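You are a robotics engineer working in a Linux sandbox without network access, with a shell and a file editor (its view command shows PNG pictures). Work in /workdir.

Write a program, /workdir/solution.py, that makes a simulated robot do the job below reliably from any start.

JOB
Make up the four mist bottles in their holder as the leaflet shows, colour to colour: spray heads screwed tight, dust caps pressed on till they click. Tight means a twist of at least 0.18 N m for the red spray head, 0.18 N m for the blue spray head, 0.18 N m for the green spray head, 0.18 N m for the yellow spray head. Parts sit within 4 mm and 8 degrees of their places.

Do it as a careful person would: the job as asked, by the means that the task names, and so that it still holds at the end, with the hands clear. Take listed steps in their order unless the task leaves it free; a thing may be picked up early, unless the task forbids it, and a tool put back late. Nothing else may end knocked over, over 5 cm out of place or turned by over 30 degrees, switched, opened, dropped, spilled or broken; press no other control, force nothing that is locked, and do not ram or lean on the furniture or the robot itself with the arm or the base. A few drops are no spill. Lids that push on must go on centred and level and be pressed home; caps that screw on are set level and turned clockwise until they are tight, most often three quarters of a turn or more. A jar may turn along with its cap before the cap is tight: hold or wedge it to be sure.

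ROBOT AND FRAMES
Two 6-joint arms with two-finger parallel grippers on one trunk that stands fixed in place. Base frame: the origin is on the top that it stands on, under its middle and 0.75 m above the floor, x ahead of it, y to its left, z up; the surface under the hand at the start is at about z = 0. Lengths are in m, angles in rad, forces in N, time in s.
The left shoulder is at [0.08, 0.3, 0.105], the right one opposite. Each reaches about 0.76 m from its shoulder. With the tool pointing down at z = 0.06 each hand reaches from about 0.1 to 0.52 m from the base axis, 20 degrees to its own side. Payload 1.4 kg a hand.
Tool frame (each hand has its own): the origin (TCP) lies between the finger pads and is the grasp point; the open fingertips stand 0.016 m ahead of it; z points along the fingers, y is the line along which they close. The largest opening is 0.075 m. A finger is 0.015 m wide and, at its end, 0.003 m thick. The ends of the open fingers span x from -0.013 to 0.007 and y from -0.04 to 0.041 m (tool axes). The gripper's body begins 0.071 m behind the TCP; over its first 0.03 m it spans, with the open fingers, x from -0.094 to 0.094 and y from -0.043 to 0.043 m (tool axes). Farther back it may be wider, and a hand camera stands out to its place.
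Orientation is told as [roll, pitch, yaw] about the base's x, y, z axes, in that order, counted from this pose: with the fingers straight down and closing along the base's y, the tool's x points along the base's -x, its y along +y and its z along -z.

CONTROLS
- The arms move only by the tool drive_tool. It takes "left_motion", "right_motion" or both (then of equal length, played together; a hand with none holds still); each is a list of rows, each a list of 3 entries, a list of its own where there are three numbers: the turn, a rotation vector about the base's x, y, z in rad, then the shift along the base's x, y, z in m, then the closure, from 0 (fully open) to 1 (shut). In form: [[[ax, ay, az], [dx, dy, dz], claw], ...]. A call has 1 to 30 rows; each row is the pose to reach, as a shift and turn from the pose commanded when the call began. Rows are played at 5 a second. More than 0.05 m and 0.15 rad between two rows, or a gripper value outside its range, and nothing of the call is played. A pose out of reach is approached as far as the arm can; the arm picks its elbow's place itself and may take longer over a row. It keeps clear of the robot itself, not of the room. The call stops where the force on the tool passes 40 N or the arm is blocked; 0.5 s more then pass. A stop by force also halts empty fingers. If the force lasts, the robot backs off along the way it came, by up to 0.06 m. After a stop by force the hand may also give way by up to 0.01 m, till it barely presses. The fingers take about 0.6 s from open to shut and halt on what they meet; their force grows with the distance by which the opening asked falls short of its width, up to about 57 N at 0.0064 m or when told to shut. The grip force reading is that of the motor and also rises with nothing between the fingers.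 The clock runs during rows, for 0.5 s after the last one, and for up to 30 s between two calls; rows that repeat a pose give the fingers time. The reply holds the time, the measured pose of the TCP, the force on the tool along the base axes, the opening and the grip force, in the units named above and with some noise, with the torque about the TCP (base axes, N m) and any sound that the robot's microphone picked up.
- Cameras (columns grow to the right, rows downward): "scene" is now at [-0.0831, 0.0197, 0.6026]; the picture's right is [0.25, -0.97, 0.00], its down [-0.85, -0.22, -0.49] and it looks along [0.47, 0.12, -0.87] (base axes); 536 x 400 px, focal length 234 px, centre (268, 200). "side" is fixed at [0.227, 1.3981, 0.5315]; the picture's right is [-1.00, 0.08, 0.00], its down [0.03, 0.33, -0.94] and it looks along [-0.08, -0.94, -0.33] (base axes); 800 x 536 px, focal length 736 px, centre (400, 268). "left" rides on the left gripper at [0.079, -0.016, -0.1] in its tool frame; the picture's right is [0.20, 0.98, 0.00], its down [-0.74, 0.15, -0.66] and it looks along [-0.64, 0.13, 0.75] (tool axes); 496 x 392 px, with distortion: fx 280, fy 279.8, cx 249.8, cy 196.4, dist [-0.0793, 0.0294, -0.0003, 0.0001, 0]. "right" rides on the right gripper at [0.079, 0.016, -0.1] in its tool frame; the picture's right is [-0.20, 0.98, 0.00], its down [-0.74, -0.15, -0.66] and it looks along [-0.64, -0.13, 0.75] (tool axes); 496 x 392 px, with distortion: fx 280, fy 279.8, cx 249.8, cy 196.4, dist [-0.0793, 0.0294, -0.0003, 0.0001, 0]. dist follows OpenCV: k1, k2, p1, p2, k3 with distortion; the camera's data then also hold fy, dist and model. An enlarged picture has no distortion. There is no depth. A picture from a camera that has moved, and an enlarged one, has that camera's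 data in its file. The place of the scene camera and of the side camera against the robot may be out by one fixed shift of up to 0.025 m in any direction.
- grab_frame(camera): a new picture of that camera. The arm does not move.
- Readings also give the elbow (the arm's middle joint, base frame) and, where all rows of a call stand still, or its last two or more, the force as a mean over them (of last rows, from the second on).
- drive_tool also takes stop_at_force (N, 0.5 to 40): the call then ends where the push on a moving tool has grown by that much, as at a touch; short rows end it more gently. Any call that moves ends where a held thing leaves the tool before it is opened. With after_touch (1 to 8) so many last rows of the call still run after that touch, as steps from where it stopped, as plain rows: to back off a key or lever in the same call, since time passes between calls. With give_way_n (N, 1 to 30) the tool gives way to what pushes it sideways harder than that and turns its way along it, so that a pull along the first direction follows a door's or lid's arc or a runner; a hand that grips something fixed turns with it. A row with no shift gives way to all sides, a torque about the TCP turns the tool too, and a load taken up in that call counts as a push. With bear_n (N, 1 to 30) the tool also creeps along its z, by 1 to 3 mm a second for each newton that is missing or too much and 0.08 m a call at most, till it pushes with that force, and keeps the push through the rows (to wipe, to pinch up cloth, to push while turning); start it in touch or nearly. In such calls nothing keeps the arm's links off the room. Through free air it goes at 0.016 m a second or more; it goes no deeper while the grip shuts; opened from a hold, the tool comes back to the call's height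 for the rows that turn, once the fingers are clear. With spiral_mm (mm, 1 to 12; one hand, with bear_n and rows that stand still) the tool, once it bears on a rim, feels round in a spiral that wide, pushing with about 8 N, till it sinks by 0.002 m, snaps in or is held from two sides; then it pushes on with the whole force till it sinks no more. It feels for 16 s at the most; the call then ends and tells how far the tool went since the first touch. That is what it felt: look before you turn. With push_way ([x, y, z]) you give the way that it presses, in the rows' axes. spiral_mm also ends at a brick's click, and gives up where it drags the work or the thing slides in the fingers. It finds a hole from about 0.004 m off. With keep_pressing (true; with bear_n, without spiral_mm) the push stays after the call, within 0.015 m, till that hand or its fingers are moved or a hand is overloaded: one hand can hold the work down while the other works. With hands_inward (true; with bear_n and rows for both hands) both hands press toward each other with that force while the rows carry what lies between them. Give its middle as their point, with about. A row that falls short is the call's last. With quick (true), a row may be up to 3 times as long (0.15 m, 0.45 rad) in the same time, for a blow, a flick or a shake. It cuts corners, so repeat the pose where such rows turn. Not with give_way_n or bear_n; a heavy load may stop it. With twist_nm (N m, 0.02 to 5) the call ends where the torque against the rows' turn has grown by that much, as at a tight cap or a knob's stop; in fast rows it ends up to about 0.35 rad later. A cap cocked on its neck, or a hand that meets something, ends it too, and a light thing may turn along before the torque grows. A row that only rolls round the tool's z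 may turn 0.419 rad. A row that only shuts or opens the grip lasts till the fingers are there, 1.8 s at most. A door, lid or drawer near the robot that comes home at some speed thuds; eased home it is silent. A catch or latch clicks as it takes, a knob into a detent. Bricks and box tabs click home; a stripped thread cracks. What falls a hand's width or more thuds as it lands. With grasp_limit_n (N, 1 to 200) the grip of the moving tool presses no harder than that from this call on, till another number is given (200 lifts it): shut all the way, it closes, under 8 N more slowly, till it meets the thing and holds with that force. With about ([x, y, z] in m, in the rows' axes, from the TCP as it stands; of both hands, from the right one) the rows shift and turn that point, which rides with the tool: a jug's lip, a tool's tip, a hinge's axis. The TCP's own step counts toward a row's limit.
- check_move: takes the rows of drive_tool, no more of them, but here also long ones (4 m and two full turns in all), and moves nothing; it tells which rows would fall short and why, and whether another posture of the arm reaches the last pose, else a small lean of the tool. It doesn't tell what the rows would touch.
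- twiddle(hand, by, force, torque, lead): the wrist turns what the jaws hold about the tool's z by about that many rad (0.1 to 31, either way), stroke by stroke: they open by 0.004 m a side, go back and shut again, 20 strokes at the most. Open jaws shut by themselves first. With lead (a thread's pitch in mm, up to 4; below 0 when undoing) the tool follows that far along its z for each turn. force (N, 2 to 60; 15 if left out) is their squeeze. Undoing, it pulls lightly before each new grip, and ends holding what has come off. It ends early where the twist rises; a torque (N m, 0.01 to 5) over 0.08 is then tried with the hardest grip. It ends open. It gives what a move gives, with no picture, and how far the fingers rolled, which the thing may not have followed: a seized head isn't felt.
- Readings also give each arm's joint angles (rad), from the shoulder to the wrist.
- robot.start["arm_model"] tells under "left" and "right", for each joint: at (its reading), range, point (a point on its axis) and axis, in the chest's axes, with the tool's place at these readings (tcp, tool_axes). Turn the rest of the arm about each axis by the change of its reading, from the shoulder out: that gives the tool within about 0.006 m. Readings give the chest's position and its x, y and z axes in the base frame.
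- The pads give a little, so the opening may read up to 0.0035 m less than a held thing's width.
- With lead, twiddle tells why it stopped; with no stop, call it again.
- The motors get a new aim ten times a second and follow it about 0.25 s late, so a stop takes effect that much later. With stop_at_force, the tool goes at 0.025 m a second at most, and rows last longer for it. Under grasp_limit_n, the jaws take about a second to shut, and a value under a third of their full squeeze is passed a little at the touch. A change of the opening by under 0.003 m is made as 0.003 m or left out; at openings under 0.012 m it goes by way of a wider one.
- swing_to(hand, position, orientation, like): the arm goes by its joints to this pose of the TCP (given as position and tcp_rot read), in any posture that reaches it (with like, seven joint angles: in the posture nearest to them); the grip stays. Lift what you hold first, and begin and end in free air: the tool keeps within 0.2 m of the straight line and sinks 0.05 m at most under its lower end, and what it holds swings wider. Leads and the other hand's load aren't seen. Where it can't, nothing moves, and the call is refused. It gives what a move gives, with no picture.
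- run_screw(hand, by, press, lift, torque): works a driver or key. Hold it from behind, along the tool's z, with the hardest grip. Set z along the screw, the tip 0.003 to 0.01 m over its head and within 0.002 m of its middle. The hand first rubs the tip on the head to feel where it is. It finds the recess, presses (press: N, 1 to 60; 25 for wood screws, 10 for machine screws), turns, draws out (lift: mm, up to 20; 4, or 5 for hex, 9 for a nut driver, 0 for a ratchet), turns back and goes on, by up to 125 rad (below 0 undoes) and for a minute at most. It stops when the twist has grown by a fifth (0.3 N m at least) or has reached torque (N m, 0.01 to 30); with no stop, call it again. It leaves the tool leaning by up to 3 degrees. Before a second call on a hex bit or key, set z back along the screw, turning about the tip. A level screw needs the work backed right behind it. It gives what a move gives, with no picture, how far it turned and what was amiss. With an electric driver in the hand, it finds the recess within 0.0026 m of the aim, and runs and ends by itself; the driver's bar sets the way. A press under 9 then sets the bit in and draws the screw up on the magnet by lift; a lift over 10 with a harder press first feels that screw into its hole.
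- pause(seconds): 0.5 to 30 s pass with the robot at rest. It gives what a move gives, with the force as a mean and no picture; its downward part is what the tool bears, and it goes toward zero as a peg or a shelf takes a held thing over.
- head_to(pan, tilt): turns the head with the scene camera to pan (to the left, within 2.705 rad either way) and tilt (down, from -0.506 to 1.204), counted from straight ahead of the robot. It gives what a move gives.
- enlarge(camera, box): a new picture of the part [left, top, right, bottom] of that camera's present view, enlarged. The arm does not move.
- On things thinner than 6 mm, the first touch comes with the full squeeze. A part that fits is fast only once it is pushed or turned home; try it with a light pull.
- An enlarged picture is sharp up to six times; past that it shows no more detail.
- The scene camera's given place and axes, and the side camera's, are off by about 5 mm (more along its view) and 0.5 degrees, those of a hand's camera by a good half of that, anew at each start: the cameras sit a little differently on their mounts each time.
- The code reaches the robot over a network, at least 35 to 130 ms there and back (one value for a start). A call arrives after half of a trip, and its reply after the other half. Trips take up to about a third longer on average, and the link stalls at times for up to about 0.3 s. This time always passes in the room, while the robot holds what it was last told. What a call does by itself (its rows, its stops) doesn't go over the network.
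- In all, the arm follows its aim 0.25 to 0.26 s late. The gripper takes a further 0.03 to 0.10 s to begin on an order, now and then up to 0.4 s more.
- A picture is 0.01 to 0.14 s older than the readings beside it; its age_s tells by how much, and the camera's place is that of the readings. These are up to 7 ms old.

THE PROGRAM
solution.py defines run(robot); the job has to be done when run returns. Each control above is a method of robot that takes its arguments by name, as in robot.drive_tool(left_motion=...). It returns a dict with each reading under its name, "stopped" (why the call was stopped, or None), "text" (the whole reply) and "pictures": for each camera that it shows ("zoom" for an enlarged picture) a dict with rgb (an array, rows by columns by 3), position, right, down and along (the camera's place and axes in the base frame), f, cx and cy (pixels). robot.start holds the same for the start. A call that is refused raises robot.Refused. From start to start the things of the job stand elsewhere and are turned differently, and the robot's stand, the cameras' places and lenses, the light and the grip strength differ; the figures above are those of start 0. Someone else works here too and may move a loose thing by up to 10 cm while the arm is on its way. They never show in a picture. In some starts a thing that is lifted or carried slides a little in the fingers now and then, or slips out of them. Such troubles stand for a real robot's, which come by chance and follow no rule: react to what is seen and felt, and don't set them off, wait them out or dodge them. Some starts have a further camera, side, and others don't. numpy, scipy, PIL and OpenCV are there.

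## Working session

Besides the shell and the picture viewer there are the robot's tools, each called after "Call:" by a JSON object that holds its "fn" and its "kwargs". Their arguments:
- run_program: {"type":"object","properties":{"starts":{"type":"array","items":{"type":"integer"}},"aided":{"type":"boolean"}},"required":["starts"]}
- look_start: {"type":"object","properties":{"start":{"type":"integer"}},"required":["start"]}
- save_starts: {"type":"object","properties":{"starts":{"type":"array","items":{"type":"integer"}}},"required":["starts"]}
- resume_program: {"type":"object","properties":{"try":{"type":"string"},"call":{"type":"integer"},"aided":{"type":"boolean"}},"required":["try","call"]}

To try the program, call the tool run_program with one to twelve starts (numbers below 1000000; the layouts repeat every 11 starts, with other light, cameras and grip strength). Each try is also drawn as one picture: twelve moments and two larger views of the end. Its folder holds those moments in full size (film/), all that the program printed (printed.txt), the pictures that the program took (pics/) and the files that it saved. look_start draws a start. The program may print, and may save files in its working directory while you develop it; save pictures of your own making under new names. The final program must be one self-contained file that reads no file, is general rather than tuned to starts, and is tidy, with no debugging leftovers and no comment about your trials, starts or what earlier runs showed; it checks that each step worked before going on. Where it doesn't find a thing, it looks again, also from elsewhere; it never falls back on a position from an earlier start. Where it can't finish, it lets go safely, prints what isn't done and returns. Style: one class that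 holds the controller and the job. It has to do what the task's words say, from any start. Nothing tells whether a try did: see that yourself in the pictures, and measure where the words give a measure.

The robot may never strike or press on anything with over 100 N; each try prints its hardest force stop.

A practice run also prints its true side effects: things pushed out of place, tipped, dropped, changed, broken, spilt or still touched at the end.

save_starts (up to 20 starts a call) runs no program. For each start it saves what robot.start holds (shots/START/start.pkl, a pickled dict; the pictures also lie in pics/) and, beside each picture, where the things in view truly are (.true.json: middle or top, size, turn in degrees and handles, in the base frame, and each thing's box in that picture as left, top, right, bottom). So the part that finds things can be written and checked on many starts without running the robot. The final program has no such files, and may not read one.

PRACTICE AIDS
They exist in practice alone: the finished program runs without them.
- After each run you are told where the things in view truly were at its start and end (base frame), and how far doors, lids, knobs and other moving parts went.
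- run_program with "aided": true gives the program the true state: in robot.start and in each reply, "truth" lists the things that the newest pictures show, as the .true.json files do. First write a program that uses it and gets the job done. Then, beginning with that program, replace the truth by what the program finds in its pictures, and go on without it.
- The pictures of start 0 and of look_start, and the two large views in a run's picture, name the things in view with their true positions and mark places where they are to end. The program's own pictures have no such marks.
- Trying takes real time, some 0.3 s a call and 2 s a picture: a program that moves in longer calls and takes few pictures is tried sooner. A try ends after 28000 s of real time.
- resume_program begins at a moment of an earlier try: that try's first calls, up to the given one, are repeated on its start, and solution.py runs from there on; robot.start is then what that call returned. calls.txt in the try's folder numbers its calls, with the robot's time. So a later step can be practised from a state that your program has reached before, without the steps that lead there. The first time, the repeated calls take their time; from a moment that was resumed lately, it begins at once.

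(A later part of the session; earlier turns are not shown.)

```bash
cd /workdir; cat src/a_head.py src/a2_const.py
```

```text
"""Makes up four mist bottles in their holder: bottles, dip tubes, spray heads, dust caps.

One Kalman filter holds the errors of both arms and of the cameras together with the pose of
every thing.  It is fed by fitting the outlines of the things to enlarged pictures.  Grips and
paths are chosen with the arms' own kinematics and a model of what stands on the table.
Poses are 4 x 4 matrices; a round part has its z along its axis, from its foot or open end up.
"""
import contextlib
import functools
import itertools
import math
from types import SimpleNamespace as Record

import cv2
import numpy as np
from scipy.sparse.csgraph import dijkstra
from scipy.spatial import ConvexHull
from scipy.spatial.transform import Rotation

X, Y, Z = np.eye(3)


# ---------------------------------------------------------------- poses

def pose(place=(0, 0, 0), axes=np.eye(3)):
    place, axes = np.asarray(place, float), np.asarray(axes, float)
    result = np.zeros(np.broadcast_shapes(place.shape[:-1], axes.shape[:-2]) + (4, 4))
    result[..., :3, :3], result[..., :3, 3], result[..., 3, 3] = axes, place, 1
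    return result


def turn(axis, angle):
    """Rotation about the x (0), y (1) or z (2) axis by one angle or many."""
    result = pose(np.zeros(np.shape(angle) + (3,)))
    i, j = (axis + 1) % 3, (axis + 2) % 3
    result[..., i, i] = result[..., j, j] = np.cos(angle)
    result[..., j, i], result[..., i, j] = np.sin(angle), -np.sin(angle)
    return result


def inverse(frame):
    back = np.swapaxes(frame[..., :3, :3], -1, -2)
    return pose(-(back @ frame[..., :3, 3:])[..., 0], back)


def carry(frame, points):
    return points @ np.swapaxes(frame[..., :3, :3], -1, -2) + frame[..., None, :3, 3]


def nudged(frame, step):
    """The frame shifted by step[:3] and turned about its own origin by step[3:]."""
    return pose(frame[:3, 3] + step[:3], Rotation.from_rotvec(step[3:]).as_matrix() @ frame[:3, :3])


def between(start, end):
    """The step that nudges start into end."""
    spin = Rotation.from_matrix(end[:3, :3] @ start[:3, :3].T).as_rotvec()
    return np.r_[end[:3, 3] - start[:3, 3], spin]


def unit(vectors):
    return vectors / (np.linalg.norm(vectors, axis=-1, keepdims=True) + 1e-12)


def lever(arm):
    """Maps a small shift and turn at one point to that at a point `arm` away."""
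    result = np.eye(6)
    result[:3, 3:] = np.cross(arm, np.eye(3))
    return result


def twice(axes):
    return np.kron(np.eye(2), axes)


def heading(vector):
    return math.atan2(vector[1], vector[0])


def angle_between(a, b):
    return math.acos(np.clip(unit(a) @ unit(b), -1, 1))


# ---------------------------------------------------------------- the arms

DOWN = turn(1, math.pi)
AXES = (2, 1, 1, 1, 0, 2)
LINKS = pose([(0, 0, 0), (0.02, 0, 0), (0, 0, 0.264), (-0.06, 0, 0.245), (0, 0, 0.074), (0, 0, 0)])
TOOL = pose((0.044, 0, 0.1663))
UPPER_ARM, FOREARM, FOREARM_BEND = 0.264, math.hypot(0.06, 0.245), math.atan2(0.06, 0.245)
LOWEST = np.array([-2.58, -1.536, 0.035, -1.536, -1.536, -2.06])
HIGHEST = np.array([2.58, 2.06, 3.054, 1.536, 1.536, 2.06])
STIFFNESS = np.array([80, 80, 80, 10, 10, 10])
BACKLASH = np.array([0.001, 0.004, 0.0035, 0.003, 0.002, 0.001])    # by which friction holds a joint behind its aim
MASSES = ((1, 1.5, (0, 0, 0.132)), (2, 1.0, (-0.03, 0, 0.122)), (3, 0.45, (0, 0, 0.037)),
          (3, 0.35, (0, 0, 0.074)), (5, 0.7, (0.005, 0, 0.07)))
CAMERA_MOUNTS = {"left": nudged(pose(), np.array([0.0786, -0.0163, -0.0996, -0.5995, -0.4882, 1.3039])),
                 "right": nudged(pose(), np.array([0.0786, 0.0163, -0.0996, -0.5154, -0.6323, 1.6898]))}


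def link_frames(base, joints):
    """Frames of the six links and of the tool, for one set of joint angles or many."""
    joints = np.asarray(joints, float)
    frames = [base]
    for index, axis in enumerate(AXES):
        frames.append(frames[-1] @ LINKS[index] @ turn(axis, joints[..., index]))
    return np.stack(frames[1:] + [frames[-1] @ TOOL], axis=-3)


def tool_pose(base, joints):
    return link_frames(base, joints)[..., 6, :, :]


def solve_joints(base, tool):
    """Elbow-up joint angles for tool poses; not a number where the arm is too short."""
    tool = inverse(base) @ tool
    x, y, z = np.moveaxis((tool @ inverse(TOOL))[..., :3, 3], -1, 0)
    swing = np.arctan2(y, x)
    wrist = turn(2, -swing) @ tool
    pitch = (np.arctan2(wrist[..., 0, 2], wrist[..., 2, 2]) + math.pi / 2) % math.tau - math.pi / 2
    out, up = np.hypot(x, y) - 0.02 - 0.074 * np.sin(pitch), z - 0.074 * np.cos(pitch)
    cosine = (out ** 2 + up ** 2 - UPPER_ARM ** 2 - FOREARM ** 2) / (2 * UPPER_ARM * FOREARM)
    bend = np.arccos(np.where(abs(cosine) <= 1, cosine, np.nan))
    shoulder = np.arctan2(out, up) - np.arctan2(FOREARM * np.sin(bend), UPPER_ARM + FOREARM * cosine)
    elbow = bend + FOREARM_BEND
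    return np.stack([swing, shoulder, elbow, pitch - shoulder - elbow,
                     np.arcsin(np.clip(-wrist[..., 1, 2], -1, 1)),
                     np.arctan2(wrist[..., 1, 0], wrist[..., 1, 1])], axis=-1)


def joint_room(joints):
    """Angle left to the nearest joint limit, a stretched elbow or a wrist over the arm's base."""
    shoulder, elbow, pitch = np.moveaxis(np.cumsum(joints[..., 1:4], axis=-1), -1, 0)
    out = 0.02 + UPPER_ARM * np.sin(shoulder) + FOREARM * np.sin(elbow - FOREARM_BEND)
    room = np.minimum(joints - LOWEST, HIGHEST - joints).min(axis=-1)
    room = np.minimum(room, (joints[..., 2] - FOREARM_BEND - 0.25) / 2)
    return np.nan_to_num(np.minimum(room, (out + 0.074 * np.sin(pitch) - 0.055) * 5), nan=-1)


def joint_axes(frames):
    return np.stack([frames[..., index, :3, axis] for index, axis in enumerate(AXES)], axis=-2)


def jacobian(frames, point):
    axes = joint_axes(frames)
    return np.hstack([np.cross(axes, point - frames[:6, :3, 3]), axes]).T


def weight_torques(frames):
    axes, torques = joint_axes(frames), np.zeros(frames.shape[:-3] + (6,))
    for link, mass, centre in MASSES:
        reach = carry(frames[..., link, :, :], np.array([centre])) - frames[..., :link + 1, :3, 3]
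        torques[..., :link + 1] += (np.cross(reach, -9.81 * mass * Z) * axes[..., :link + 1, :]).sum(-1)
    return torques


# ---------------------------------------------------------------- shapes

TINT, DARK, PLAIN = range(3)    # inside an edge: the thing's colour, darker, or just different
FACETS = 32
AROUND = np.c_[turn(2, np.arange(FACETS) * math.tau / FACETS)[:, :3, 0]]


def spaced(a, b, step):
    count = max(1, round(np.linalg.norm(b - a) / step))
    return a + np.outer((np.arange(count) + 0.5) / count, b - a)


def edge_rows(points, along, face, other_face, outward, tone, marked):
    columns = [np.broadcast_to(column, points.shape) for column in (points, along, face, other_face, outward)]
    return np.hstack(columns + [np.tile([tone, marked], (len(points), 1))])


def solid(corners, tone=None, step=0.01, taper=np.nan):
    """A convex piece: its planes, bounds, skin points and edges.  Only round ones have a taper."""
    corners = np.asarray(corners, float)
    hull = ConvexHull(corners)
    edges, skin = [np.zeros((0, 17))], [corners]
    for face, (triangle, neighbours) in enumerate(zip(hull.simplices, hull.neighbors)):
        for index, other in enumerate(neighbours):
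            a, b = corners[np.delete(triangle, index)]
            normals = hull.equations[[face, other], :3]
            if tone is not None and face < other and normals[0] @ normals[1] < 0.9999:
                edges.append(edge_rows(spaced(a, b, step), unit(b - a), *normals, unit(normals.sum(0)), tone, 0))
        a, b, c = corners[triangle]
        count = math.ceil(max(np.linalg.norm([b - a, c - a, c - b], axis=1)) / step * 1.5)
        mix = np.array([(i, j) for i in range(count + 1) for j in range(count + 1 - i)]) / count
        skin.append(a + mix @ [b - a, c - a])
    skin = np.vstack(skin)
    skin = skin[np.unique(np.round(skin / step), axis=0, return_index=True)[1]]
    planes = hull.equations[np.unique(hull.equations.round(5) + 0.0, axis=0, return_index=True)[1]]
    return Record(planes=np.resize(planes, (FACETS + 2, 4)), edges=np.vstack(edges), taper=taper,
                  corners=corners, skin=np.vstack([corners, skin]) if np.isnan(taper) else skin,
                  middle=(corners.max(0) + corners.min(0)) / 2, half=np.ptp(corners, axis=0) / 2)


def block(xs, ys, zs, tone=None, step=0.01):
    return solid(list(itertools.product(xs, ys, zs)), tone, step)


def lathe(spans, tone=None, step=0.01, centre=(0, 0, 0)):
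    """Solids of revolution from spans (lower z, lower radius, upper z, upper radius) in mm."""
    return [solid(np.vstack([AROUND * r0 + z0 * Z, AROUND * r1 + z1 * Z]) / 1000 + centre, tone, step,
                  (r1 - r0) / (z1 - z0)) for z0, r0, z1, r1 in spans]


def ring(centre, radius, face, outward, tone):
    """A drawn circle on a face; face and outward are given as (radial, axial)."""
    face, outward = (radial * AROUND + axial * Z for radial, axial in (face, outward))
    return edge_rows(centre + radius * AROUND, np.cross(Z, AROUND), face, face, outward, tone, 1)


def shape(solids, marks=(), slender=False):
    """Of a slender shape, one view does not tell how far it leans toward the camera."""
    low = np.min([each.middle - each.half for each in solids], axis=0)
    high = np.max([each.middle + each.half for each in solids], axis=0)
    return Record(solids=solids, slender=slender, planes=np.array([each.planes for each in solids]),
                  edges=np.vstack([each.edges for each in solids] + list(marks)),
                  middle=(low + high) / 2, radius=np.linalg.norm(high - low) / 2,
                  corners=np.array(list(itertools.product(*zip(low, high)))))


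COLOURS = ("red", "blue", "green", "yellow")    # the holder's holes in the leaflet's order
HOLES = np.outer(np.arange(4) - 1.5, 0.076 * X)
SLOTS = np.outer(np.arange(4) - 1.5, 0.048 * X)
HOLDER_TOP, RACK_TOP = 0.0384, 0.127
SHAPES = {
    "bottle": shape(
        lathe([(0, 19.4, 3.6, 23), (3.6, 23, 104, 23), (104, 23, 110.8, 21.2), (110.8, 21.2, 121, 10.4),
               (121, 10.4, 123, 10.4), (123, 11, 135, 11)], PLAIN, 0.005),
        [ring(0.1016 * Z, 0.0232, (1, 0), (0, 1), TINT), ring(0.042 * Z, 0.0232, (1, 0), (0, -1), TINT),
         ring(0.135 * Z, 0.00845, (0, 1), (1, 0), DARK)]),
    "tube": shape(
        lathe([(0, 2, 104.7, 2)], PLAIN, 0.004)
        + lathe([(104.7, 3.6, 110.3, 6.3), (110.3, 6.3, 116, 6.8), (116, 10.5, 117.7, 10.5), (117.7, 4.9, 131.6, 4.9)],
                PLAIN, 0.003), slender=True),
    "head": shape(lathe([(0, 15, 16.3, 15), (16.3, 15, 17.9, 13.4), (17.9, 9.2, 25.5, 9.2), (25.5, 8.1, 43.8, 6.9)],
                        TINT, 0.0025)),
    "cap": shape(lathe([(0, 11.6, 29.3, 11.6), (29.3, 11.6, 30.2, 10.7)], TINT, 0.0025)),
    "holder": shape(
        [block((-0.156, 0.156), (-0.036, 0.036), (0, HOLDER_TOP), DARK)],
        [ring(hole + HOLDER_TOP * Z, 0.02455, (0, 1), (1, 0), DARK) for hole in HOLES]),
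    "rack": shape(
        [block((-0.1, 0.1), (-0.03, 0.03), (0, 0.0053), DARK),
         block((-0.1, 0.1), (-0.0158, 0.0158), (RACK_TOP - 0.005, RACK_TOP), DARK)]
        + [block((0.0942 * end, 0.1 * end), (-0.0155, 0.0155), (0, RACK_TOP), DARK) for end in (-1, 1)]),
    "leaflet": shape([block((-0.2115, 0.2115), (0, 0.002), (0, 0.303), PLAIN, 0.015)]),
}

# Sections of a finger from its tip to its root, in mm: z, x of its back edge, y of its inner and outer face.
FINGER = ((15.4, -4.8, 0, 2.8), (4.5, -14.4, 0, 4.7), (-9.8, -27.3, 0.6, 7.25), (-18.2, -35, 1.2, 10),
          (-42, -56.6, 2.7, 20.1), (-55, -94, 3, 33), (-71, -94, 3, 33))


def finger(side, gap=0.0, steps=(0.004, 0.007, 0.009, 0.012, 0.018, 0.018)):
    sections = [np.array(list(itertools.product((back, 5.9), (side * inner, side * outer), (z,)))) / 1000
                + side * gap / 2 * Y for z, back, inner, outer in FINGER]
    return [solid(np.vstack([a, b]), DARK, step) for a, b, step in zip(sections, sections[1:], steps)]


FINGERS = {side: shape(finger(side)) for side in (-1, 1)}
SHAPES["jaws"] = shape(finger(-1, 0.075, [0.003] * 4) + finger(1, 0.075, [0.003] * 4))
SHAPES["jaws"].edges = SHAPES["jaws"].edges[SHAPES["jaws"].edges[:, 2] > -0.041]
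PALM = shape([block((-0.094, 0.008), (-0.046, 0.046), (-0.09, -0.071), step=0.018)]
             + lathe([(-140, 32, -90, 32), (-200, 40, -140, 40)], step=0.02, centre=(-0.044, 0, 0)))
HAND_CAMERAS = {side: shape([block((0.074, 0.1), (-0.018 * side - 0.013, -0.018 * side + 0.013), (-0.122, -0.096)),
                             solid(list(itertools.product((-0.02,), (-0.008, 0.008), (-0.15, -0.13)))
                                   + list(itertools.product((0.078,), (-0.018 * side - 0.005, -0.018 * side + 0.005),
                                                            (-0.122, -0.11))), step=0.015)])
                for side in (-1, 1)}
LIMBS = ((0, shape(lathe([(-105, 50, 42, 50)], step=0.03))),
         (1, shape([block((-0.035, 0.035), (-0.042, 0.042), (-0.035, 0.3), step=0.03)])),
         (2, shape([block((-0.095, 0.02), (-0.04, 0.04), (-0.02, 0.06), step=0.03),
                    block((-0.095, -0.025), (-0.038, 0.038), (0.06, 0.28), step=0.03)])),
         (3, shape([block((-0.065, 0.04), (-0.04, 0.04), (-0.03, 0.11), step=0.03)])))
FIXTURES = ([(shape(lathe([(0, 46, 70, 46)])), pose()),
             (shape([block((-0.025, 0.025), (-0.022, 0.022), (0, 0.43))]), pose(0.05 * Z) @ turn(1, -0.29))]
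            + [(shape([block((-0.036, 0.036), (-0.1, 0.1), (0, 0.006))]), pose((0.06, y, 0))) for y in (-0.3, 0.3)])


FOOT = shape([block((-0.043, 0.043), (-0.108, 0.108), (-0.105, -0.028))])    # round an arm's base, where its hand may not go
OUT_OF_BOUNDS = shape([block((-1, 1.2), (-1.2, 1.2), (-0.2, -0.002), step=1),
                       block((-0.17, -0.02), (-0.07, 0.09), (0.42, 0.7), step=1)])    # the table and the head
EASEL = turn(0, math.radians(-30))
BACKDROP = shape([block((-0.2, 0.2), (0.06, 0.22), (0, 0.1), step=1),
                  block((-1.2, 1.2), (0.22, 0.3), (0, 0.45), step=1)])    # the leaflet's stand and the wall
SPOTS = np.array(list(itertools.product(np.arange(-0.06, 0.66, 0.04), np.arange(-0.84, 0.85, 0.04), [0.015])))


def arm_shapes(side, gap):
    """An arm's shapes from the fingers back, as (link, shape, frame in that link)."""
    return ([(6, FINGERS[each], pose(each * gap / 2 * Y)) for each in (-1, 1)]
            + [(6, PALM, pose()), (6, HAND_CAMERAS[side], pose())]
            + [(link, form, pose()) for link, form in LIMBS[::-1]])


NAMES = {"bottle": "mist bottle", "tube": "dip tube", "head": "spray head", "cap": "dust cap",
         "holder": "bottle holder", "rack": "tube rack", "leaflet": "leaflet", "jaws": "jaws"}
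DRIFT = np.array([0.003, 0.003, 0.003, 0.004, 0.004, 0.004])    # joint errors that change with the posture
SAG = (0, 0.003, 0.005, 0.005, 0.015, 0.005)    # rad of unread bending for each N m
WELL_READ = ((0.14, 0, 0), (0.36, 0, 0), (0.24, 0, 0.1), (0.24, -0.15, -0.05), (0.24, 0.15, -0.05))    # from a shoulder
FIT_FLOOR = np.array([0.0002] * 3 + [0.004] * 3)    # no single fit is trusted beyond this

# The ways in which each kind of thing can rest on the table, with its coloured middle over the origin.
LYING = turn(1, math.pi / 2)
RESTS = {"bottle": (pose((-0.072, 0, 0.023)) @ LYING, pose()),
         "tube": (pose((-0.1, 0, 0.002)) @ turn(1, math.radians(85.8)),),
         "head": (pose((-0.017, 0, 0.0189)) @ turn(1, math.radians(105.8)), pose()),
         "cap": (pose((-0.015, 0, 0.0116)) @ LYING, pose()),
         "holder": (pose(),), "rack": (pose(),), "leaflet": (EASEL,)}
MIDDLES = {"bottle": 0.072, "tube": 0.1, "head": 0.018, "cap": 0.015}
# These look alike either way round.
FLIPS = {"cap": pose(0.03 * Z) @ turn(0, math.pi), "holder": turn(2, math.pi), "rack": turn(2, math.pi)}
LABEL = shape(lathe([(42, 23, 102, 23)]))
GOOD_FIT = {"head": 0.62, "cap": 0.62, "holder": 0.68, "bottle": 0.55, "rack": 0.66, "tube": 0.55, "leaflet": 0.5}


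# Standard errors by which a thing may have moved unnoticed: in the jaws, on the table, on another thing.
SLIP = np.array([0.003, 0.0003, 0.003, 0.012, 0.1, 0.012])
SHOVE = np.array([0.005, 0.005, 0.0008, 0.015, 0.015, 0.12])
PLAY = np.array([0.002, 0.002, 0.003, 0.05, 0.05, 0.01])


def on_table(place, yaw):
    """Standard errors of a thing that rests on the table."""
    return np.array([place, place, 0.0004, 0.008, 0.008, yaw])


def is_upright(frame):
    return abs(frame[2, 2]) > 0.7


def laid_down(kind, frame):
    """The rest pose on the table that is nearest to a frame."""
    if kind not in MIDDLES:
        return pose(frame[:3, 3] * (1, 1, 0)) @ turn(2, heading(frame[:3, 0])) @ RESTS[kind][0]
    middle = pose((frame[:3, 3] + MIDDLES[kind] * frame[:3, 2]) * (1, 1, 0))
    if is_upright(frame) and kind != "tube":
        return middle @ (FLIPS[kind] if frame[2, 2] < 0 and kind in FLIPS else pose())
    return middle @ turn(2, heading(frame[:3, 2])) @ RESTS[kind][0]
```

```bash
cd /workdir; cat src/b2_plan.py src/c_est.py
```

```text
# ---------------------------------------------------------------- grips and clearance

PARK = np.array([0, -0.9, 2.0, -0.2, 0, 0])
SPINS = turn(2, np.radians(np.arange(0, 360, 10)))
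PITCH = 0.0028
PATIENCE = 6    # failures after which a part is given up
TIGHT = 0.25    # N m, well over what the job asks for


def style(stations, point, leans, best_lean, opening, back, lift, deeper=0.0, **more):
    """Grips at heights on a part's axis, with the tool leaning from that axis by some degrees.

    A nearly level tool goes `deeper`.  The part's `centred` points come to lie midway between the jaws.
    """
    grips = [pose(station * Z) @ turn(1, -math.radians(lean)) @ DOWN
             @ pose(np.interp(lean, (50, 80), (0, deeper)) * Z - point)
             for station in stations for lean in leans]
    dislike = [0.15 * rank + 0.002 * abs(abs(lean) - best_lean) for rank in range(len(stations)) for lean in leans]
    return Record(grips=np.array(grips), dislike=np.array(dislike), opening=opening, back=back, lift=lift,
                  centred=np.outer(stations[0] + np.array([-0.008, 0.008]), Z), **more)


def askew(station, depth, skews, opening, widths):
    """Grips on a lying part that are turned about the tool's z, as far as from end to end."""
    way = style((station,), (0, 0, depth), range(-130, 131, 10), 90, opening, 0.035, 0.035, widths=widths, force=15)
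    keep = way.dislike < 0.09
    way.grips = (way.grips[keep, None] @ turn(2, np.radians(skews))).reshape(-1, 4, 4)
    way.dislike, way.centred = np.repeat(way.dislike[keep], len(skews)), station * Z[None]
    return way


def endwise(length, depth):
    """Grips on the two ends of a lying part."""
    grips = pose(length / 2 * Z) @ turn(0, np.radians([-90, 90])) @ pose(-depth * Z)
    return Record(grips=grips, dislike=np.zeros(2), opening=length + 0.014, back=0.035, lift=0.035,
                  centred=length / 2 * Z + 0.008 * AROUND[::8], widths=(length, length), force=15)


# A carried part is lined up at the `entry` heights over its seat until its place is known within `sure`.
# It is lowered to `drop` over the seat, and let go if it gets within `slack` of it.
STYLES = {
    "bottle": style((0.09, 0.07), (-0.004, 0, 0.003), range(-110, 111, 10), 25, 0.075, 0.075, 0.065,
                    widths=(0.046, 0.046), force=20, entry=(0.043,), drop=0.0005, slack=0.015, sure=0.0015),
    "tube": style((0.1295,), (0.0005, 0, 0.0105), range(-60, 101, 10), 45, 0.03, 0.055, 0.138, deeper=0.003,
                  widths=(0.0098, 0.0098), force=15, entry=(0.125, 0.02), drop=0.002, slack=0.008, sure=0.002),
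    "head": style((0.009,), (-0.002, 0, 0.008), range(-130, 131, 10), 85, 0.05, 0.055, 0.06,
                  widths=(0.03, 0.03), force=20, entry=(0.028, 0.011), drop=0.001, slack=0.0085, sure=0.001),
    "cap": style((0.017,), (-0.002, 0, 0.009), range(-130, 131, 10), 80, 0.044, 0.055, 0.06,
                 widths=(0.0232, 0.0232), force=20, entry=(0.03,), drop=0.001, slack=0.0085, sure=0.001),
    "screw": style((0.0105,), (-0.003, 0, 0.008), range(0, 51, 5), 0, 0.046, 0.045, 0.01, widths=(0.03, 0.03)),
    "press": style((0.03,), (0.004, 0, 0.0154), range(0, 61, 10), 15, 0.0, 0.02, 0.03),
}
# These grips need less room.  They only serve to take a part to a better place on the table.
SPARE_STYLES = {
    "bottle": [style((0.095, 0.05), (-0.002, 0, 0.007), range(-110, 111, 10), 25, 0.062, 0.04, 0.035,
                     widths=(0.046, 0.046), force=20),
               style((0.129,), (-0.001, 0, 0.0105), range(-110, 111, 10), 25, 0.04, 0.03, 0.025,
                     widths=(0.022, 0.022), force=20)],
    "tube": [],
    "head": [style((0.009,), (-0.001, 0, 0.0095), range(-155, 156, 10), 85, 0.042, 0.035, 0.035, widths=(0.03, 0.03), force=20),
             endwise(0.0438, 0.0125), askew(0.013, 0.01, (-45, -25, 25, 45), 0.06, (0.018, 0.05))],
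    "cap": [style((0.015,), (-0.001, 0, 0.0095), range(-145, 146, 10), 90, 0.035, 0.035, 0.035, widths=(0.0233, 0.0233), force=20),
            endwise(0.03, 0.009), askew(0.015, 0.009, (-55, -25, 25, 55), 0.048, (0.0233, 0.038))],
}
SEATS = {"bottle": pose(0.005 * Z), "tube": pose(0.019 * Z), "head": pose(0.129 * Z), "cap": pose(0.02 * Z)}
HEAD_HOME, CAP_HOME = 0.12, 0.0187    # heights on the bottle and on the head when screwed and pressed home


def spun(frames):
    """Frames of round parts turned about their axes in steps, the first with its y level."""
    level = frames @ turn(2, np.arctan2(frames[..., 2, 1], frames[..., 2, 0]))
    return level[..., None, :, :] @ SPINS


def obstacles(bodies):
    """The solids of some bodies as arrays, each solid about its own middle."""
    pieces = [(piece, frame) for _, form, frame in bodies for piece in form.solids]
    return Record(inverse=inverse(np.array([frame @ pose(piece.middle) for piece, frame in pieces])),
                  sizes=np.array([np.r_[piece.half, piece.taper] for piece, _ in pieces]))


def distances(points, sizes):
    """Signed distances from points, given in the solids' frames, to boxes and cones."""
    (x, y, z), (a, b, c, taper) = np.moveaxis(points, -1, 0), np.moveaxis(sizes, -1, 0)
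    radial = (np.hypot(x, y) - a + abs(taper) * c - taper * np.clip(z, -c, c)) / np.hypot(1, taper)
    boxy = np.isnan(taper)
    gaps = np.where(boxy, abs(x) - a, radial), np.where(boxy, abs(y) - b, -1), abs(z) - c
    return np.sqrt(sum(gap.clip(0) ** 2 for gap in gaps)) + functools.reduce(np.maximum, gaps).clip(None, 0)


def clearance(arm, joints, gap, world, load=None, enough=0.025):
    """The room round an arm and its load in many postures, less a pad that grows away from the fingertips."""
    frames = link_frames(arm.base, joints)
    least = np.full(len(joints), enough)
    own = obstacles([(arm, form, pose()) for link, form in LIMBS if link < 2] + [(arm, FOOT, pose())])
    below = np.concatenate([frames[:, :2], np.broadcast_to(arm.base, (len(joints), 1, 4, 4))], axis=1)
    places = np.concatenate([np.broadcast_to(world.inverse, (len(joints),) + world.inverse.shape),
                             own.inverse @ inverse(below)], axis=1)
    sizes = np.vstack([world.sizes, own.sizes + np.outer((1, 0, 0), (0.015, 0.015, 0.015, 0))])
    for link, form, offset in arm_shapes(arm.side, gap)[:-1] + ([(6, load.form, load.local)] if load else []):
        placed = frames[:, link] @ offset
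        count = len(sizes) if link == 6 else len(world.sizes)
        centres = np.einsum("nmij,nj->nmi", places[:, :count, :3], placed @ np.r_[form.middle, 1])
        rows, columns = np.nonzero(distances(centres, sizes[:count]) < form.radius + 0.012 + least[:, None].clip(0))
        local = places[rows, columns] @ placed[rows]
        for piece in form.solids:
            pad = 0.012 if link < 6 else max(0, -0.045 * offset[2] @ np.r_[piece.middle, 1])
            apart = distances(local[:, :3] @ np.r_[piece.middle, 1], sizes[columns]) - np.linalg.norm(piece.half)
            near = (apart - pad < least[rows]) & (least[rows] > -0.01)
            apart = distances(carry(local[near], piece.skin), sizes[columns[near], None]).min(1, initial=1)
            np.minimum.at(least, rows[near], apart - pad if link > 1 else 2.5 * (apart - 0.003))
    return least


def lowest(arm, joints):
    """The height of the lowest point of the forearm and the hand in many postures."""
    frames = link_frames(arm.base, joints)
    return np.min([carry(frames[:, link] @ offset, piece.corners)[..., 2].min(1)
                   for link, form, offset in arm_shapes(arm.side, arm.gap) if link > 1 for piece in form.solids], axis=0)


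def joint_line(start, end, step=0.04):
    return np.linspace(start, end, math.ceil(abs(end - start).max() / step) + 2)


def longest_run(flags):
    """Indices of the longest stretch of true flags round a circle."""
    runs = [list(group) for good, group in itertools.groupby(range(2 * len(flags)), lambda i: flags[i % len(flags)])
            if good]
    return np.array(max(runs, key=len, default=[]), int)[:len(flags)] % len(flags)


class MistBottleJob:
    """The controller of both arms and the job that they do."""

    def __init__(self, robot):
        self.robot = robot
        self.errors, self.covariance = np.zeros(0), np.zeros((0, 0))
        self.scene_slot = self.add_errors([0.015] * 3 + [0.003, 0.003, 0.005] + [0.007] * 3)
        self.gains = {name: white_balance(picture["rgb"]) for name, picture in robot.start["pictures"].items()}
        self.random = np.random.default_rng(1)
        self.snaps = 0
        self.things, self.arms = [], []
        self.add_arm("left", 1)
        self.add_arm("right", -1)
        self.note(robot.start)
        self.lenses = {name: self.as_view(name, robot.start["pictures"][name]) for name in ("scene", "left", "right")}
        self.leaflet, self.holder, self.rack, self.jaws = map(self.add_thing, ("leaflet", "holder", "rack", "jaws"))
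        self.bottles, self.heads, self.caps = ([self.add_thing(kind, colour) for colour in COLOURS]
                                               for kind in ("bottle", "head", "cap"))
        self.tubes = [self.add_thing("tube") for _ in SLOTS]
        self.stacks = list(map(list, zip(self.bottles, self.tubes, self.heads, self.caps)))
        for hole, (bottle, tube, head, cap) in zip(HOLES, self.stacks):
            for part, support in ((bottle, self.holder), (tube, bottle), (head, bottle), (cap, head)):
                part.support, part.seat = support, pose(hole * (part is bottle)) @ SEATS[part.kind]

    def add_arm(self, name, side):
        """`home` is where the readings put its shoulder, `base` where that is believed to be."""
        home = pose((0.06, 0.3 * side, 0.105))
        arm = Record(name=name, kind="arm", side=side, home=home, base=home, held=None, retreat=None,
                     joints=None, aim=None, lag=np.zeros(6), gap=0.075, claw=0.0,
                     stand=self.add_errors([0.015] * 3 + [0.012, 0.012, 1e-5]),
                     offsets=self.add_errors([0.025, 0.025, 0.03, 0.045, 0.03, 0.045]),
                     sag=self.add_errors([1e-5, 0.002, 0.003, 0.007, 0.007, 0.007]),
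                     drift=self.add_errors(DRIFT),
                     mount=self.add_errors([0.002, 0.002, 0.005] + [0.0035] * 3))
        self.errors[arm.sag] = SAG
        self.arms.append(arm)
        for tool in home @ pose(WELL_READ) @ DOWN:
            arm.joints = solve_joints(home, tool)
            frame, rows = self.locate(arm)
            self.observe(rows[:3], (tool - frame)[:3, 3], np.full(3, 0.006))

    def note(self, reply):
        """Takes in the readings of a reply."""
        self.snaps += any(line.startswith("heard") and ("snap" in line or "click" in line)
                          for line in reply.get("text", "").splitlines())
        for arm in self.arms:
            q = reply[arm.name + "_joint angles"]
            joints = np.array([-arm.side * q[0], q[1], q[3], q[4], arm.side * (math.pi / 2 - q[5]), -arm.side * q[6]])
            tool = pose(reply[arm.name + "_position"], Rotation.from_euler(
                "xyz", reply[arm.name + "_tcp_rot"]).as_matrix()) @ DOWN
            finer = solve_joints(arm.home, tool)
            if abs(finer - joints).max() < 0.003:
                joints = finer
            if abs(joints - arm.joints).max() > 0.004:
                kept = np.exp(-np.linalg.norm(joints - arm.joints) / 1.5)
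                self.errors[arm.drift] *= kept
                self.rewrite(arm.drift, kept * self.selector(arm.drift), DRIFT * math.sqrt(1 - kept ** 2))
            arm.joints, arm.gap = joints, reply[arm.name + "_finger_gap"]
        return reply

    # ------------------------------------------------------------ the filter

    def add_errors(self, sigmas):
        start, count = len(self.errors), len(sigmas)
        self.errors = np.r_[self.errors, np.zeros(count)]
        self.covariance = np.pad(self.covariance, (0, count))
        self.covariance[start:, start:] = np.diag(np.square(sigmas))
        return slice(start, start + count)

    def selector(self, slot):
        return np.eye(slot.stop - slot.start, len(self.errors), slot.start)

    def rewrite(self, slot, rows, sigmas):
        """Makes the errors in a slot a linear mix of all errors, plus fresh noise."""
        cross = rows @ self.covariance
        self.covariance[slot], self.covariance[:, slot] = cross, cross.T
        self.covariance[slot, slot] = cross @ rows.T + np.diag(np.square(sigmas))

    def loosen(self, thing, sigmas):
        """Allows for a move of a thing against its parent; a held one turns about the jaws."""
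        spread = lever(thing.local[:3, 3] * (thing.parent in self.arms)) * sigmas
        self.covariance[thing.slot, thing.slot] += spread @ spread.T

    def joint_errors(self, arm, joints):
        torques = weight_torques(link_frames(arm.base, joints))
        return self.errors[arm.offsets] + self.errors[arm.drift] + self.errors[arm.sag] * torques

    def true_joints(self, arm):
        return arm.joints + self.joint_errors(arm, arm.joints)

    def frame(self, node):
        """Where a hand or a thing is believed to be."""
        if node is None:
            return pose()
        if node.kind == "arm":
            return tool_pose(node.base, self.true_joints(node))
        return self.frame(node.parent) @ node.local

    def locate(self, node):
        """Its frame, and how the filter's errors move that frame."""
        if node is None:
            return pose(), np.zeros((6, len(self.errors)))
        if node.kind == "arm":
            frames = link_frames(node.base, self.true_joints(node))
            rows = (self.selector(node.offsets) + self.selector(node.drift)
                    + weight_torques(frames)[:, None] * self.selector(node.sag))
            return frames[6], (jacobian(frames, frames[6, :3, 3]) @ rows
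                               + lever((frames[6] - node.base)[:3, 3]) @ self.selector(node.stand))
        parent, rows = self.locate(node.parent)
        frame = parent @ node.local
        return frame, lever(frame[:3, 3] - parent[:3, 3]) @ rows + twice(parent[:3, :3]) @ self.selector(node.slot)

    def locate_camera(self, view):
        if view.arm is None:
            shift, mount = np.split(self.errors[self.scene_slot], [3])
            own_shift, own_mount = np.split(self.selector(self.scene_slot), [3])
            frame = pose(shift) @ view.given @ nudged(pose(), mount)
            return frame, np.pad(own_shift, ((0, 3), (0, 0))) + twice(frame[:3, :3]) @ own_mount
        hand, rows = self.locate(view.arm)
        frame = hand @ CAMERA_MOUNTS[view.arm.name] @ nudged(pose(), self.errors[view.arm.mount])
        return frame, lever(frame[:3, 3] - hand[:3, 3]) @ rows + twice(frame[:3, :3]) @ self.selector(view.arm.mount)

    def relative(self, located, reference):
        """How the errors move one located frame against another, and the covariance of that."""
        rows = located[1] - lever(located[0][:3, 3] - reference[0][:3, 3]) @ reference[1]
        return rows, rows @ self.covariance @ rows.T

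    def correct(self, rows, information, evidence):
        cross = self.covariance @ rows.T
        gain = cross @ np.linalg.inv(np.eye(len(rows)) + information @ rows @ cross)
        self.errors += gain @ evidence
        self.covariance -= gain @ information @ cross.T
        self.covariance = (self.covariance + self.covariance.T) / 2
        for thing in self.things:
            thing.local = nudged(thing.local, self.errors[thing.slot])
            self.errors[thing.slot] = 0
        for arm in self.arms:
            arm.base = nudged(arm.home, self.errors[arm.stand])

    def observe(self, rows, misses, sigmas):
        self.correct(rows, np.diag(1 / np.square(sigmas)), misses / np.square(sigmas))

    def add_thing(self, kind, colour=None):
        thing = Record(slot=self.add_errors([0.01] * 6), kind=kind, colour=colour, form=SHAPES[kind],
                       name=" ".join(filter(None, (colour, NAMES[kind]))),
                       known=False, missed=False, parent=None, local=pose(), way=None, sense=0.0, score=0.0, done=False, tries=0)
        self.things.append(thing)
        return thing

    def put(self, thing, parent, local, sigmas):
        """Sets a thing's pose on a parent afresh."""
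        thing.parent, thing.local, thing.known = parent, local, True
        self.rewrite(thing.slot, 0 * self.selector(thing.slot), sigmas)

    def hand_over(self, thing, parent):
        """Lets a thing ride on another parent from where it now is."""
        located, base = self.locate(thing), self.locate(parent)
        thing.parent, thing.local = parent, inverse(base[0]) @ located[0]
        self.rewrite(thing.slot, twice(base[0][:3, :3].T) @ self.relative(located, base)[0], np.zeros(6))

    def flip(self, thing):
        """Turns a thing that looks alike either way end for end."""
        flipped = thing.local @ FLIPS[thing.kind]
        self.rewrite(thing.slot, lever(flipped[:3, 3] - thing.local[:3, 3]) @ self.selector(thing.slot), np.zeros(6))
        thing.local, thing.sense = flipped, -thing.sense
```

```bash
cd /workdir; cat src/d_see.py src/g_job.py
```

```text
    # ------------------------------------------------------------ seeing

    def as_view(self, camera, picture):
        arm = next((arm for arm in self.arms if arm.name == camera), None)
        rgb = picture["rgb"].astype(np.float32) * self.gains[camera].astype(np.float32)
        rough = rgb.mean(2) - cv2.blur(rgb.mean(2), (5, 5))
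        view = Record(name=camera, arm=arm, rgb=rgb, f=picture["f"], given=camera_pose(picture), layers={},
                      centre=np.array([picture["cx"], picture["cy"]]) - 0.5,
                      grain=np.array([5, 4, 1.2]) + np.median(abs(rough)))
        view.pose = self.locate_camera(view)[0]
        return view

    def shoot(self, camera, points=None, margin=0.012):
        """A picture of a camera's whole view, or enlarged round some points."""
        lens = self.lenses[camera]
        size = np.array(lens.rgb.shape[1::-1])
        half = middle = size / 2
        if points is not None:
            lens.pose = self.locate_camera(lens)[0]
            around = points[:, None] + margin * np.vstack([lens.pose[:3, :2].T, -lens.pose[:3, :2].T])
            pixels = project(lens, around.reshape(-1, 3)).clip(0, size)
            half = size * np.clip((np.ptp(pixels, axis=0) / size).max(), 1 / 6, 1) / 2
            middle = np.clip((pixels.min(0) + pixels.max(0)) / 2, half, size - half)
        box = [round(float(edge)) for edge in np.r_[middle - half, middle + half]]
        return self.as_view(camera, self.robot.enlarge(camera=camera, box=box)["pictures"]["zoom"])

    def turn_head(self, pan, tilt):
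        self.note(self.robot.head_to(pan=float(pan), tilt=float(np.clip(tilt, 0, 1.2))))
        self.lenses["scene"] = self.shoot("scene")
        return self.lenses["scene"]

    def face(self, points):
        """Turns the head to some points unless they are well in view."""
        lens = self.lenses["scene"]
        if not in_frame(lens, project(lens, points), 50).all():
            sight = points.mean(0) - lens.pose[:3, 3]
            self.turn_head(np.clip(heading(sight), -1.3, 1.3), math.atan2(-sight[2], math.hypot(*sight[:2])))

    def bounds(self, *things):
        return np.vstack([carry(self.frame(thing), thing.form.corners) for thing in things])

    def bodies(self, parked=False):
        """All that is known to stand in the room, the robot too, as (owner, shape, frame)."""
        result = [(thing, thing.form, self.frame(thing)) for thing in self.things if thing.known]
        if self.leaflet.known:
            result.append((self.leaflet, BACKDROP, self.frame(self.leaflet) @ inverse(EASEL)))
        for arm in self.arms:
            frames = link_frames(arm.base, PARK if parked else self.true_joints(arm))
            result += [(arm, form, frames[link] @ offset) for link, form, offset in arm_shapes(arm.side, arm.gap)]
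        return result + [(None, form, frame) for form, frame in FIXTURES]

    def screens(self, view, owner, middle, radius):
        """Planes of the solids, other than the owner's, that may hide a ball from the camera."""
        eye, found = view.pose[:3, 3], [np.zeros((0, FACETS + 2, 4))]
        for other, form, frame in self.bodies():
            centre = frame[:3] @ np.r_[form.middle, 1] - eye
            share = np.clip(centre @ (middle - eye) / np.sum((middle - eye) ** 2), 0, 1)
            near = np.linalg.norm(centre - share * (middle - eye)) < form.radius + radius
            if near and not (owner is not None and other is owner):
                found.append(form.planes @ inverse(frame))
        return np.concatenate(found)

    def measure(self, view, thing):
        """Fits a thing in a view without believing it yet."""
        camera, located = self.locate_camera(view), self.locate(thing)
        view.pose = camera[0]
        middle = located[0][:3] @ np.r_[thing.form.middle, 1]
        sight = middle - view.pose[:3, 3]
        field = math.atan2(math.hypot(*view.rgb.shape[:2]) / 2, view.f)
        axis = view.pose[:3, :3] @ np.r_[np.array(view.rgb.shape[1::-1]) / 2 - view.centre, view.f]
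        if angle_between(sight, axis) > 1.3 * field + math.asin(min(1, thing.form.radius / np.linalg.norm(sight))):
            return None
        rows, doubt = self.relative(located, camera)
        screens = self.screens(view, thing.parent if thing is self.jaws else thing, middle, thing.form.radius)
        result = fit(view, thing.form, thing.colour, located[0], doubt + np.diag(FIT_FLOOR ** 2), screens)
        if result:
            result.rows, result.screens = rows, screens
        return result

    def believe(self, result):
        self.correct(result.rows, result.information, result.evidence)

    def convincing(self, thing, result, stricter=0.0):
        return (result is not None and result.quality > GOOD_FIT[thing.kind] + stricter
                and result.surprise < 25 and result.good.sum() > 12)

    def leeway(self, thing):
        return SLIP if thing.parent in self.arms else PLAY if thing.parent else SHOVE

    def see(self, view, wanted=()):
        """Corrects the filter with every known thing that shows, and gives those things.

        A wanted thing that is not where it should be is sought farther and farther off.
        """
        seen = []
        known = [thing for kind in GOOD_FIT for thing in self.things if thing.kind == kind != "leaflet"]
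        for thing, widen in [(thing, 0) for thing in known] + list(itertools.product(wanted, (1, 3))):
            if thing.known and thing not in seen:
                before = self.covariance.copy()
                self.loosen(thing, widen * self.leeway(thing))
                result = self.measure(view, thing)
                if self.convincing(thing, result, 0.04 * widen):
                    self.believe(result)
                    self.tell_ends(view, thing, result)
                    seen.append(thing)
                else:
                    self.covariance = before
                    thing.missed |= result is not None and len(result.edges) > 25
        return seen

    def tell_ends(self, view, thing, result):
        """Gathers the evidence on which way round a loose cap or the holder lies."""
        if thing.kind in HINTS and thing.parent in [None] + self.arms and thing.sense < 3:
            thing.sense += HINTS[thing.kind](view, result.frame, result.screens)
            if thing.sense < 0:
                self.flip(thing)

    def doubt(self, thing, reference, height=0.0):
        """The standard error, sideways, of a point on a thing's axis against another thing."""
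        frame, rows = self.locate(thing)
        point = frame @ pose(height * Z), lever(height * frame[:3, 2]) @ rows
        return math.sqrt(np.trace(self.relative(point, self.locate(reference))[1][:2, :2]))

    # ------------------------------------------------------------ finding

    def distance(self, point):
        """From the nearer shoulder."""
        return min(np.linalg.norm(point - arm.base[:3, 3]) for arm in self.arms)

    def adopt(self, view, thing, frame, result):
        """Takes a thing to rest on the table as fitted, starting from that frame."""
        self.put(thing, None, frame, np.full(6, 0.1) if thing is self.leaflet else on_table(0.1, 1))
        result.rows = self.relative(self.locate(thing), self.locate_camera(view))[0]
        self.believe(result)
        thing.sense = 0.0

    def find_large(self, thing, views):
        """Seeks the leaflet, the holder or the rack by its pattern, and makes sure from nearer."""
        guesses = []
        for view in views:
            view.pose = self.locate_camera(view)[0]
            for match, frame in scan(view, PATTERNS[thing.kind], RESTS[thing.kind][0], CELLS[thing.kind]):
                for shift in (-0.048, 0, 0.048) if thing is self.rack else (0,):
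                    self.put(thing, None, frame @ pose(shift * X), on_table(0.008, 0.05))
                    result = self.measure(view, thing)
                    if result and result.good.sum() > 20 and (thing is not self.leaflet or frame[0, 1] > 0.4):
                        guesses.append((match * result.quality, laid_down(thing.kind, result.frame)))
        for _, frame in sorted(guesses, key=lambda guess: -guess[0])[:4]:
            self.put(thing, None, frame, on_table(0.008, 0.03) + (0, 0, 0.002, 0, 0, 0))
            self.face(self.bounds(thing))
            view = self.shoot("scene", self.bounds(thing), 0.03)
            result = self.measure(view, thing)
            if self.convincing(thing, result):
                self.adopt(view, thing, frame, result)
                self.tell_ends(view, thing, result)
                return
        thing.known = False

    def strays(self, view, colour):
        """The patches of a colour that no known part explains and that may be a part on the table."""
        view.pose = self.locate_camera(view)[0]
        for patch in blobs(view, colour, 5):
            explained = np.zeros(len(patch), bool)
            for thing in self.things:
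                if thing.known and thing.colour == colour:
                    border = 2 + 0.004 * view.f / np.linalg.norm(self.frame(thing)[:3, 3] - view.pose[:3, 3])
                    explained |= silhouette(view, thing.form, self.frame(thing), border)[tuple(patch.astype(int).T[::-1])]
            patch, spots = patch[~explained], []
            for height in (0.014, 0.07) if explained.mean() < 0.7 else ():
                spot = on_level(view, patch.mean(0), height)[0]
                scale = view.f / ((spot - view.pose[:3, 3]) @ view.pose[:3, 2])
                if 0.0001 < len(patch) / scale ** 2 < 0.005 and self.distance(spot) < 0.74 and spot[0] > -0.12:
                    spots += [spot] * int(unhidden(view, spot[None] + 0.008 * Z, self.screens(view, None, spot, 0))[0])
            if spots:
                yield patch, np.array(spots)

    def identify(self, view, colour, patch):
        """Tries every loose part of a colour, in every way that it can rest, on a patch."""
        tries, middle = [], on_level(view, patch.mean(0), 0.04)[0]
        for thing in self.things:
            if thing.colour != colour or thing.known and thing.parent is not None:
                continue
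            screens = self.screens(view, thing, middle, 0.12)
            doubt = np.diag(on_table(0.014 if thing.kind == "bottle" else 0.003, 0.17) ** 2 + FIT_FLOOR ** 2)
            doubt[2, 2] += 0.002 ** 2
            for rest, rise in itertools.product(RESTS[thing.kind], (0, -0.024, 0.024)):
                if rise and not (thing.kind == "bottle" and is_upright(rest)):
                    continue
                spot = on_level(view, patch.mean(0), rest[2] @ (0, 0, MIDDLES[thing.kind] + rise, 1))[0] * (1, 1, 0)
                yaws = [0] if is_upright(rest) else np.arange(0, math.pi if thing.kind == "cap" else math.tau, 0.449)
                for frame in pose(spot) @ turn(2, np.array(yaws)) @ rest:
                    result = fit(view, thing.form, colour, frame, doubt, screens)
                    if self.convincing(thing, result):
                        result.screens = screens
                        score = result.quality * coverage(view, thing.kind, colour, result, patch, screens)
                        tries.append((score, thing, frame, result))
        score, thing, frame, result = max(tries, key=lambda each: each[0], default=(0, None, None, None))
        if score > (thing.score + 0.1 if thing and thing.known else 0.5):
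            thing.score = score
            self.adopt(view, thing, frame, result)
            self.tell_ends(view, thing, result)

    def missing(self, colour):
        return [thing for thing in self.things if thing.colour == colour and not thing.known]

    def search(self, view):
        """Looks closely at the stray patches in a camera's present view while their colour is missing."""
        for colour in COLOURS:
            for _, spots in self.strays(view, colour) if self.missing(colour) else ():
                close = self.shoot(view.name, spots, 0.085)
                for patch, _ in self.strays(close, colour):
                    if self.missing(colour) and in_frame(close, patch, 8).all():
                        self.identify(close, colour, patch)
                if not self.missing(colour):
                    break


    # ------------------------------------------------------------ getting to know the table

    def look(self, camera, wanted, points=None):
        """Looks at some points, or at all that a hand's camera shows, and gives the things seen."""
        if camera == "scene":
            self.face(points)
        return self.see(self.shoot(camera, points, 0.03), wanted)

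    def take_view(self, arm, target, ranges=(0.2, 0.26), owners=(), used=(), along=None, margin=0.02):
        """Takes a hand's camera to where it sees a point and tells whether it got there."""
        posture = self.viewpoint(arm, target, ranges, owners, used, along, margin)
        return posture is not None and self.travel(arm, posture, optional=True)

    def view_by_either(self, target, **wishes):
        """The free arm, nearer one first, that could be taken to see a point."""
        for arm in sorted(self.arms, key=lambda arm: np.linalg.norm(target - arm.base[:3, 3])):
            self.park(self.other(arm))
            if not arm.held and self.take_view(arm, target, **wishes):
                return arm
        return None

    def open_spots(self):
        """Points just over the table where a part might lie within reach."""
        world = obstacles(self.bodies())
        free = distances(carry(world.inverse, SPOTS), world.sizes[:, None]).min(0) > 0.005
        if self.leaflet.known:
            x, y, _ = carry(EASEL @ inverse(self.frame(self.leaflet)), SPOTS).T
            free &= (y < np.where(abs(x) < 0.22, 0, 0.2)) & (x < 0.85)
        return SPOTS[free & np.array([self.distance(spot) < 0.66 for spot in SPOTS])]

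    def hunt(self, wanted, near):
        """Seeks parts with the scene camera, then with the hands' where that could not see, then everywhere."""
        spots = self.open_spots()
        apart, unseen = np.linalg.norm(spots[:, None] - spots, axis=2), np.ones(len(spots), bool)
        for by_hand, everywhere in ((False, True), (True, False), (True, True)):
            left = unseen | everywhere
            for _ in range(16):
                if all(thing.known for thing in wanted) or not left.any():
                    break
                appeal = (apart[:, left] < 0.14).sum(1) - 50 * np.linalg.norm(spots - near, axis=1)
                index = np.where(left, appeal, -np.inf).argmax()
                left &= apart[index] > 0.06
                if not by_hand:
                    self.face(spots[index][None])
                    view = self.shoot("scene", spots[index][None], 0.2)
                elif arm := self.view_by_either(spots[index], ranges=(0.26, 0.34)):
                    view = self.shoot(arm.name)
                else:
                    continue
                self.see(view)
                self.search(view)
                framed = in_frame(view, project(view, spots), 20) & (apart[index] < 0.35)
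                shown = framed & unhidden(view, spots, self.screens(view, None, spots[index], 0.35))
                unseen &= ~shown
                left &= ~(shown if by_hand else framed)

    def find_stands(self, wanted):
        """Seeks large things with the scene camera, if need be with the arms swung aside."""
        for swing in (0.0, 0.7, -0.6):
            if not all(thing.known for thing in wanted):
                for arm in self.arms:
                    self.park(arm, swing)
                views = [self.turn_head(pan, 0.95) for pan in (0.7, -0.7, 0.0)]
                for thing in wanted:
                    if not thing.known:
                        self.find_large(thing, views)

    def calibrate(self, arm):
        """Learns the errors of an arm and its camera from views of its jaws and of what has been found."""
        things = [thing for thing in self.things if thing.known and thing.kind in ("head", "cap", "holder", "bottle")]
        places = np.array([self.bounds(thing).mean(0) for thing in things])
        crowd = (np.linalg.norm(places[:, None] - places, axis=2) < 0.2).sum(1).astype(float)
        crowd -= 25 * (np.linalg.norm(places - arm.base[:3, 3], axis=1) - 0.35).clip(0)
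        used, good = [], 0
        self.put(self.jaws, arm, pose(), [1e-4] * 6)
        self.jaws.known = False
        self.park(self.other(arm))
        for _ in range(9):
            index = crowd.argmax()
            crowd -= 2 * (np.linalg.norm(places - places[index], axis=1) < 0.1)
            if self.take_view(arm, places[index], (0.28, 0.36), [things[index]], used, margin=0.025 + 0.02 / (1 + good)):
                used.append(arm.joints)
                view = self.shoot(arm.name)
                result = self.measure(view, self.jaws)
                if result and result.quality > 0.7 and result.surprise < 25:
                    self.believe(result)
                good += len(self.see(view)) >= 2
                self.search(view)
            if good == 4:
                break

    def make_out_ends(self, thing, along):
        """Looks along one of its axes at a thing whose two ends have not been told apart."""
        used = []
        for _ in range(4):
            if thing.sense > 0.6:
                return
            points = self.bounds(thing)
            arm = self.view_by_either(points.mean(0), owners=[thing], used=used, along=self.frame(thing)[:3, along])
            if arm:
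                used.append(arm.joints)
                self.look(arm.name, [thing], points)

    def get_ready(self):
        for arm in self.arms:
            self.move(arm, [arm.joints - (0, 0.8, 0, 0, 0, 0), PARK])
        self.find_stands([self.holder, self.leaflet, self.rack])
        for thing in (self.holder, self.rack):
            if not thing.known:
                raise RuntimeError(f"the {thing.name} was not found")
        for tube, slot in zip(self.tubes, SLOTS):
            self.put(tube, self.rack, pose(slot + 0.011 * Z), [0.0012, 0.0012, 0.0004, 0.01, 0.01, 0.001])
        for pan in (0.0, -0.7, 0.7):
            self.search(self.turn_head(pan, 0.95))
        for arm in self.arms:
            self.calibrate(arm)
        for arm in self.arms:
            self.park(arm)
        self.hunt(self.bottles + self.heads + self.caps, self.frame(self.holder)[:3, 3])
        self.make_out_ends(self.holder, 1)
        self.holder.sense = math.inf
```

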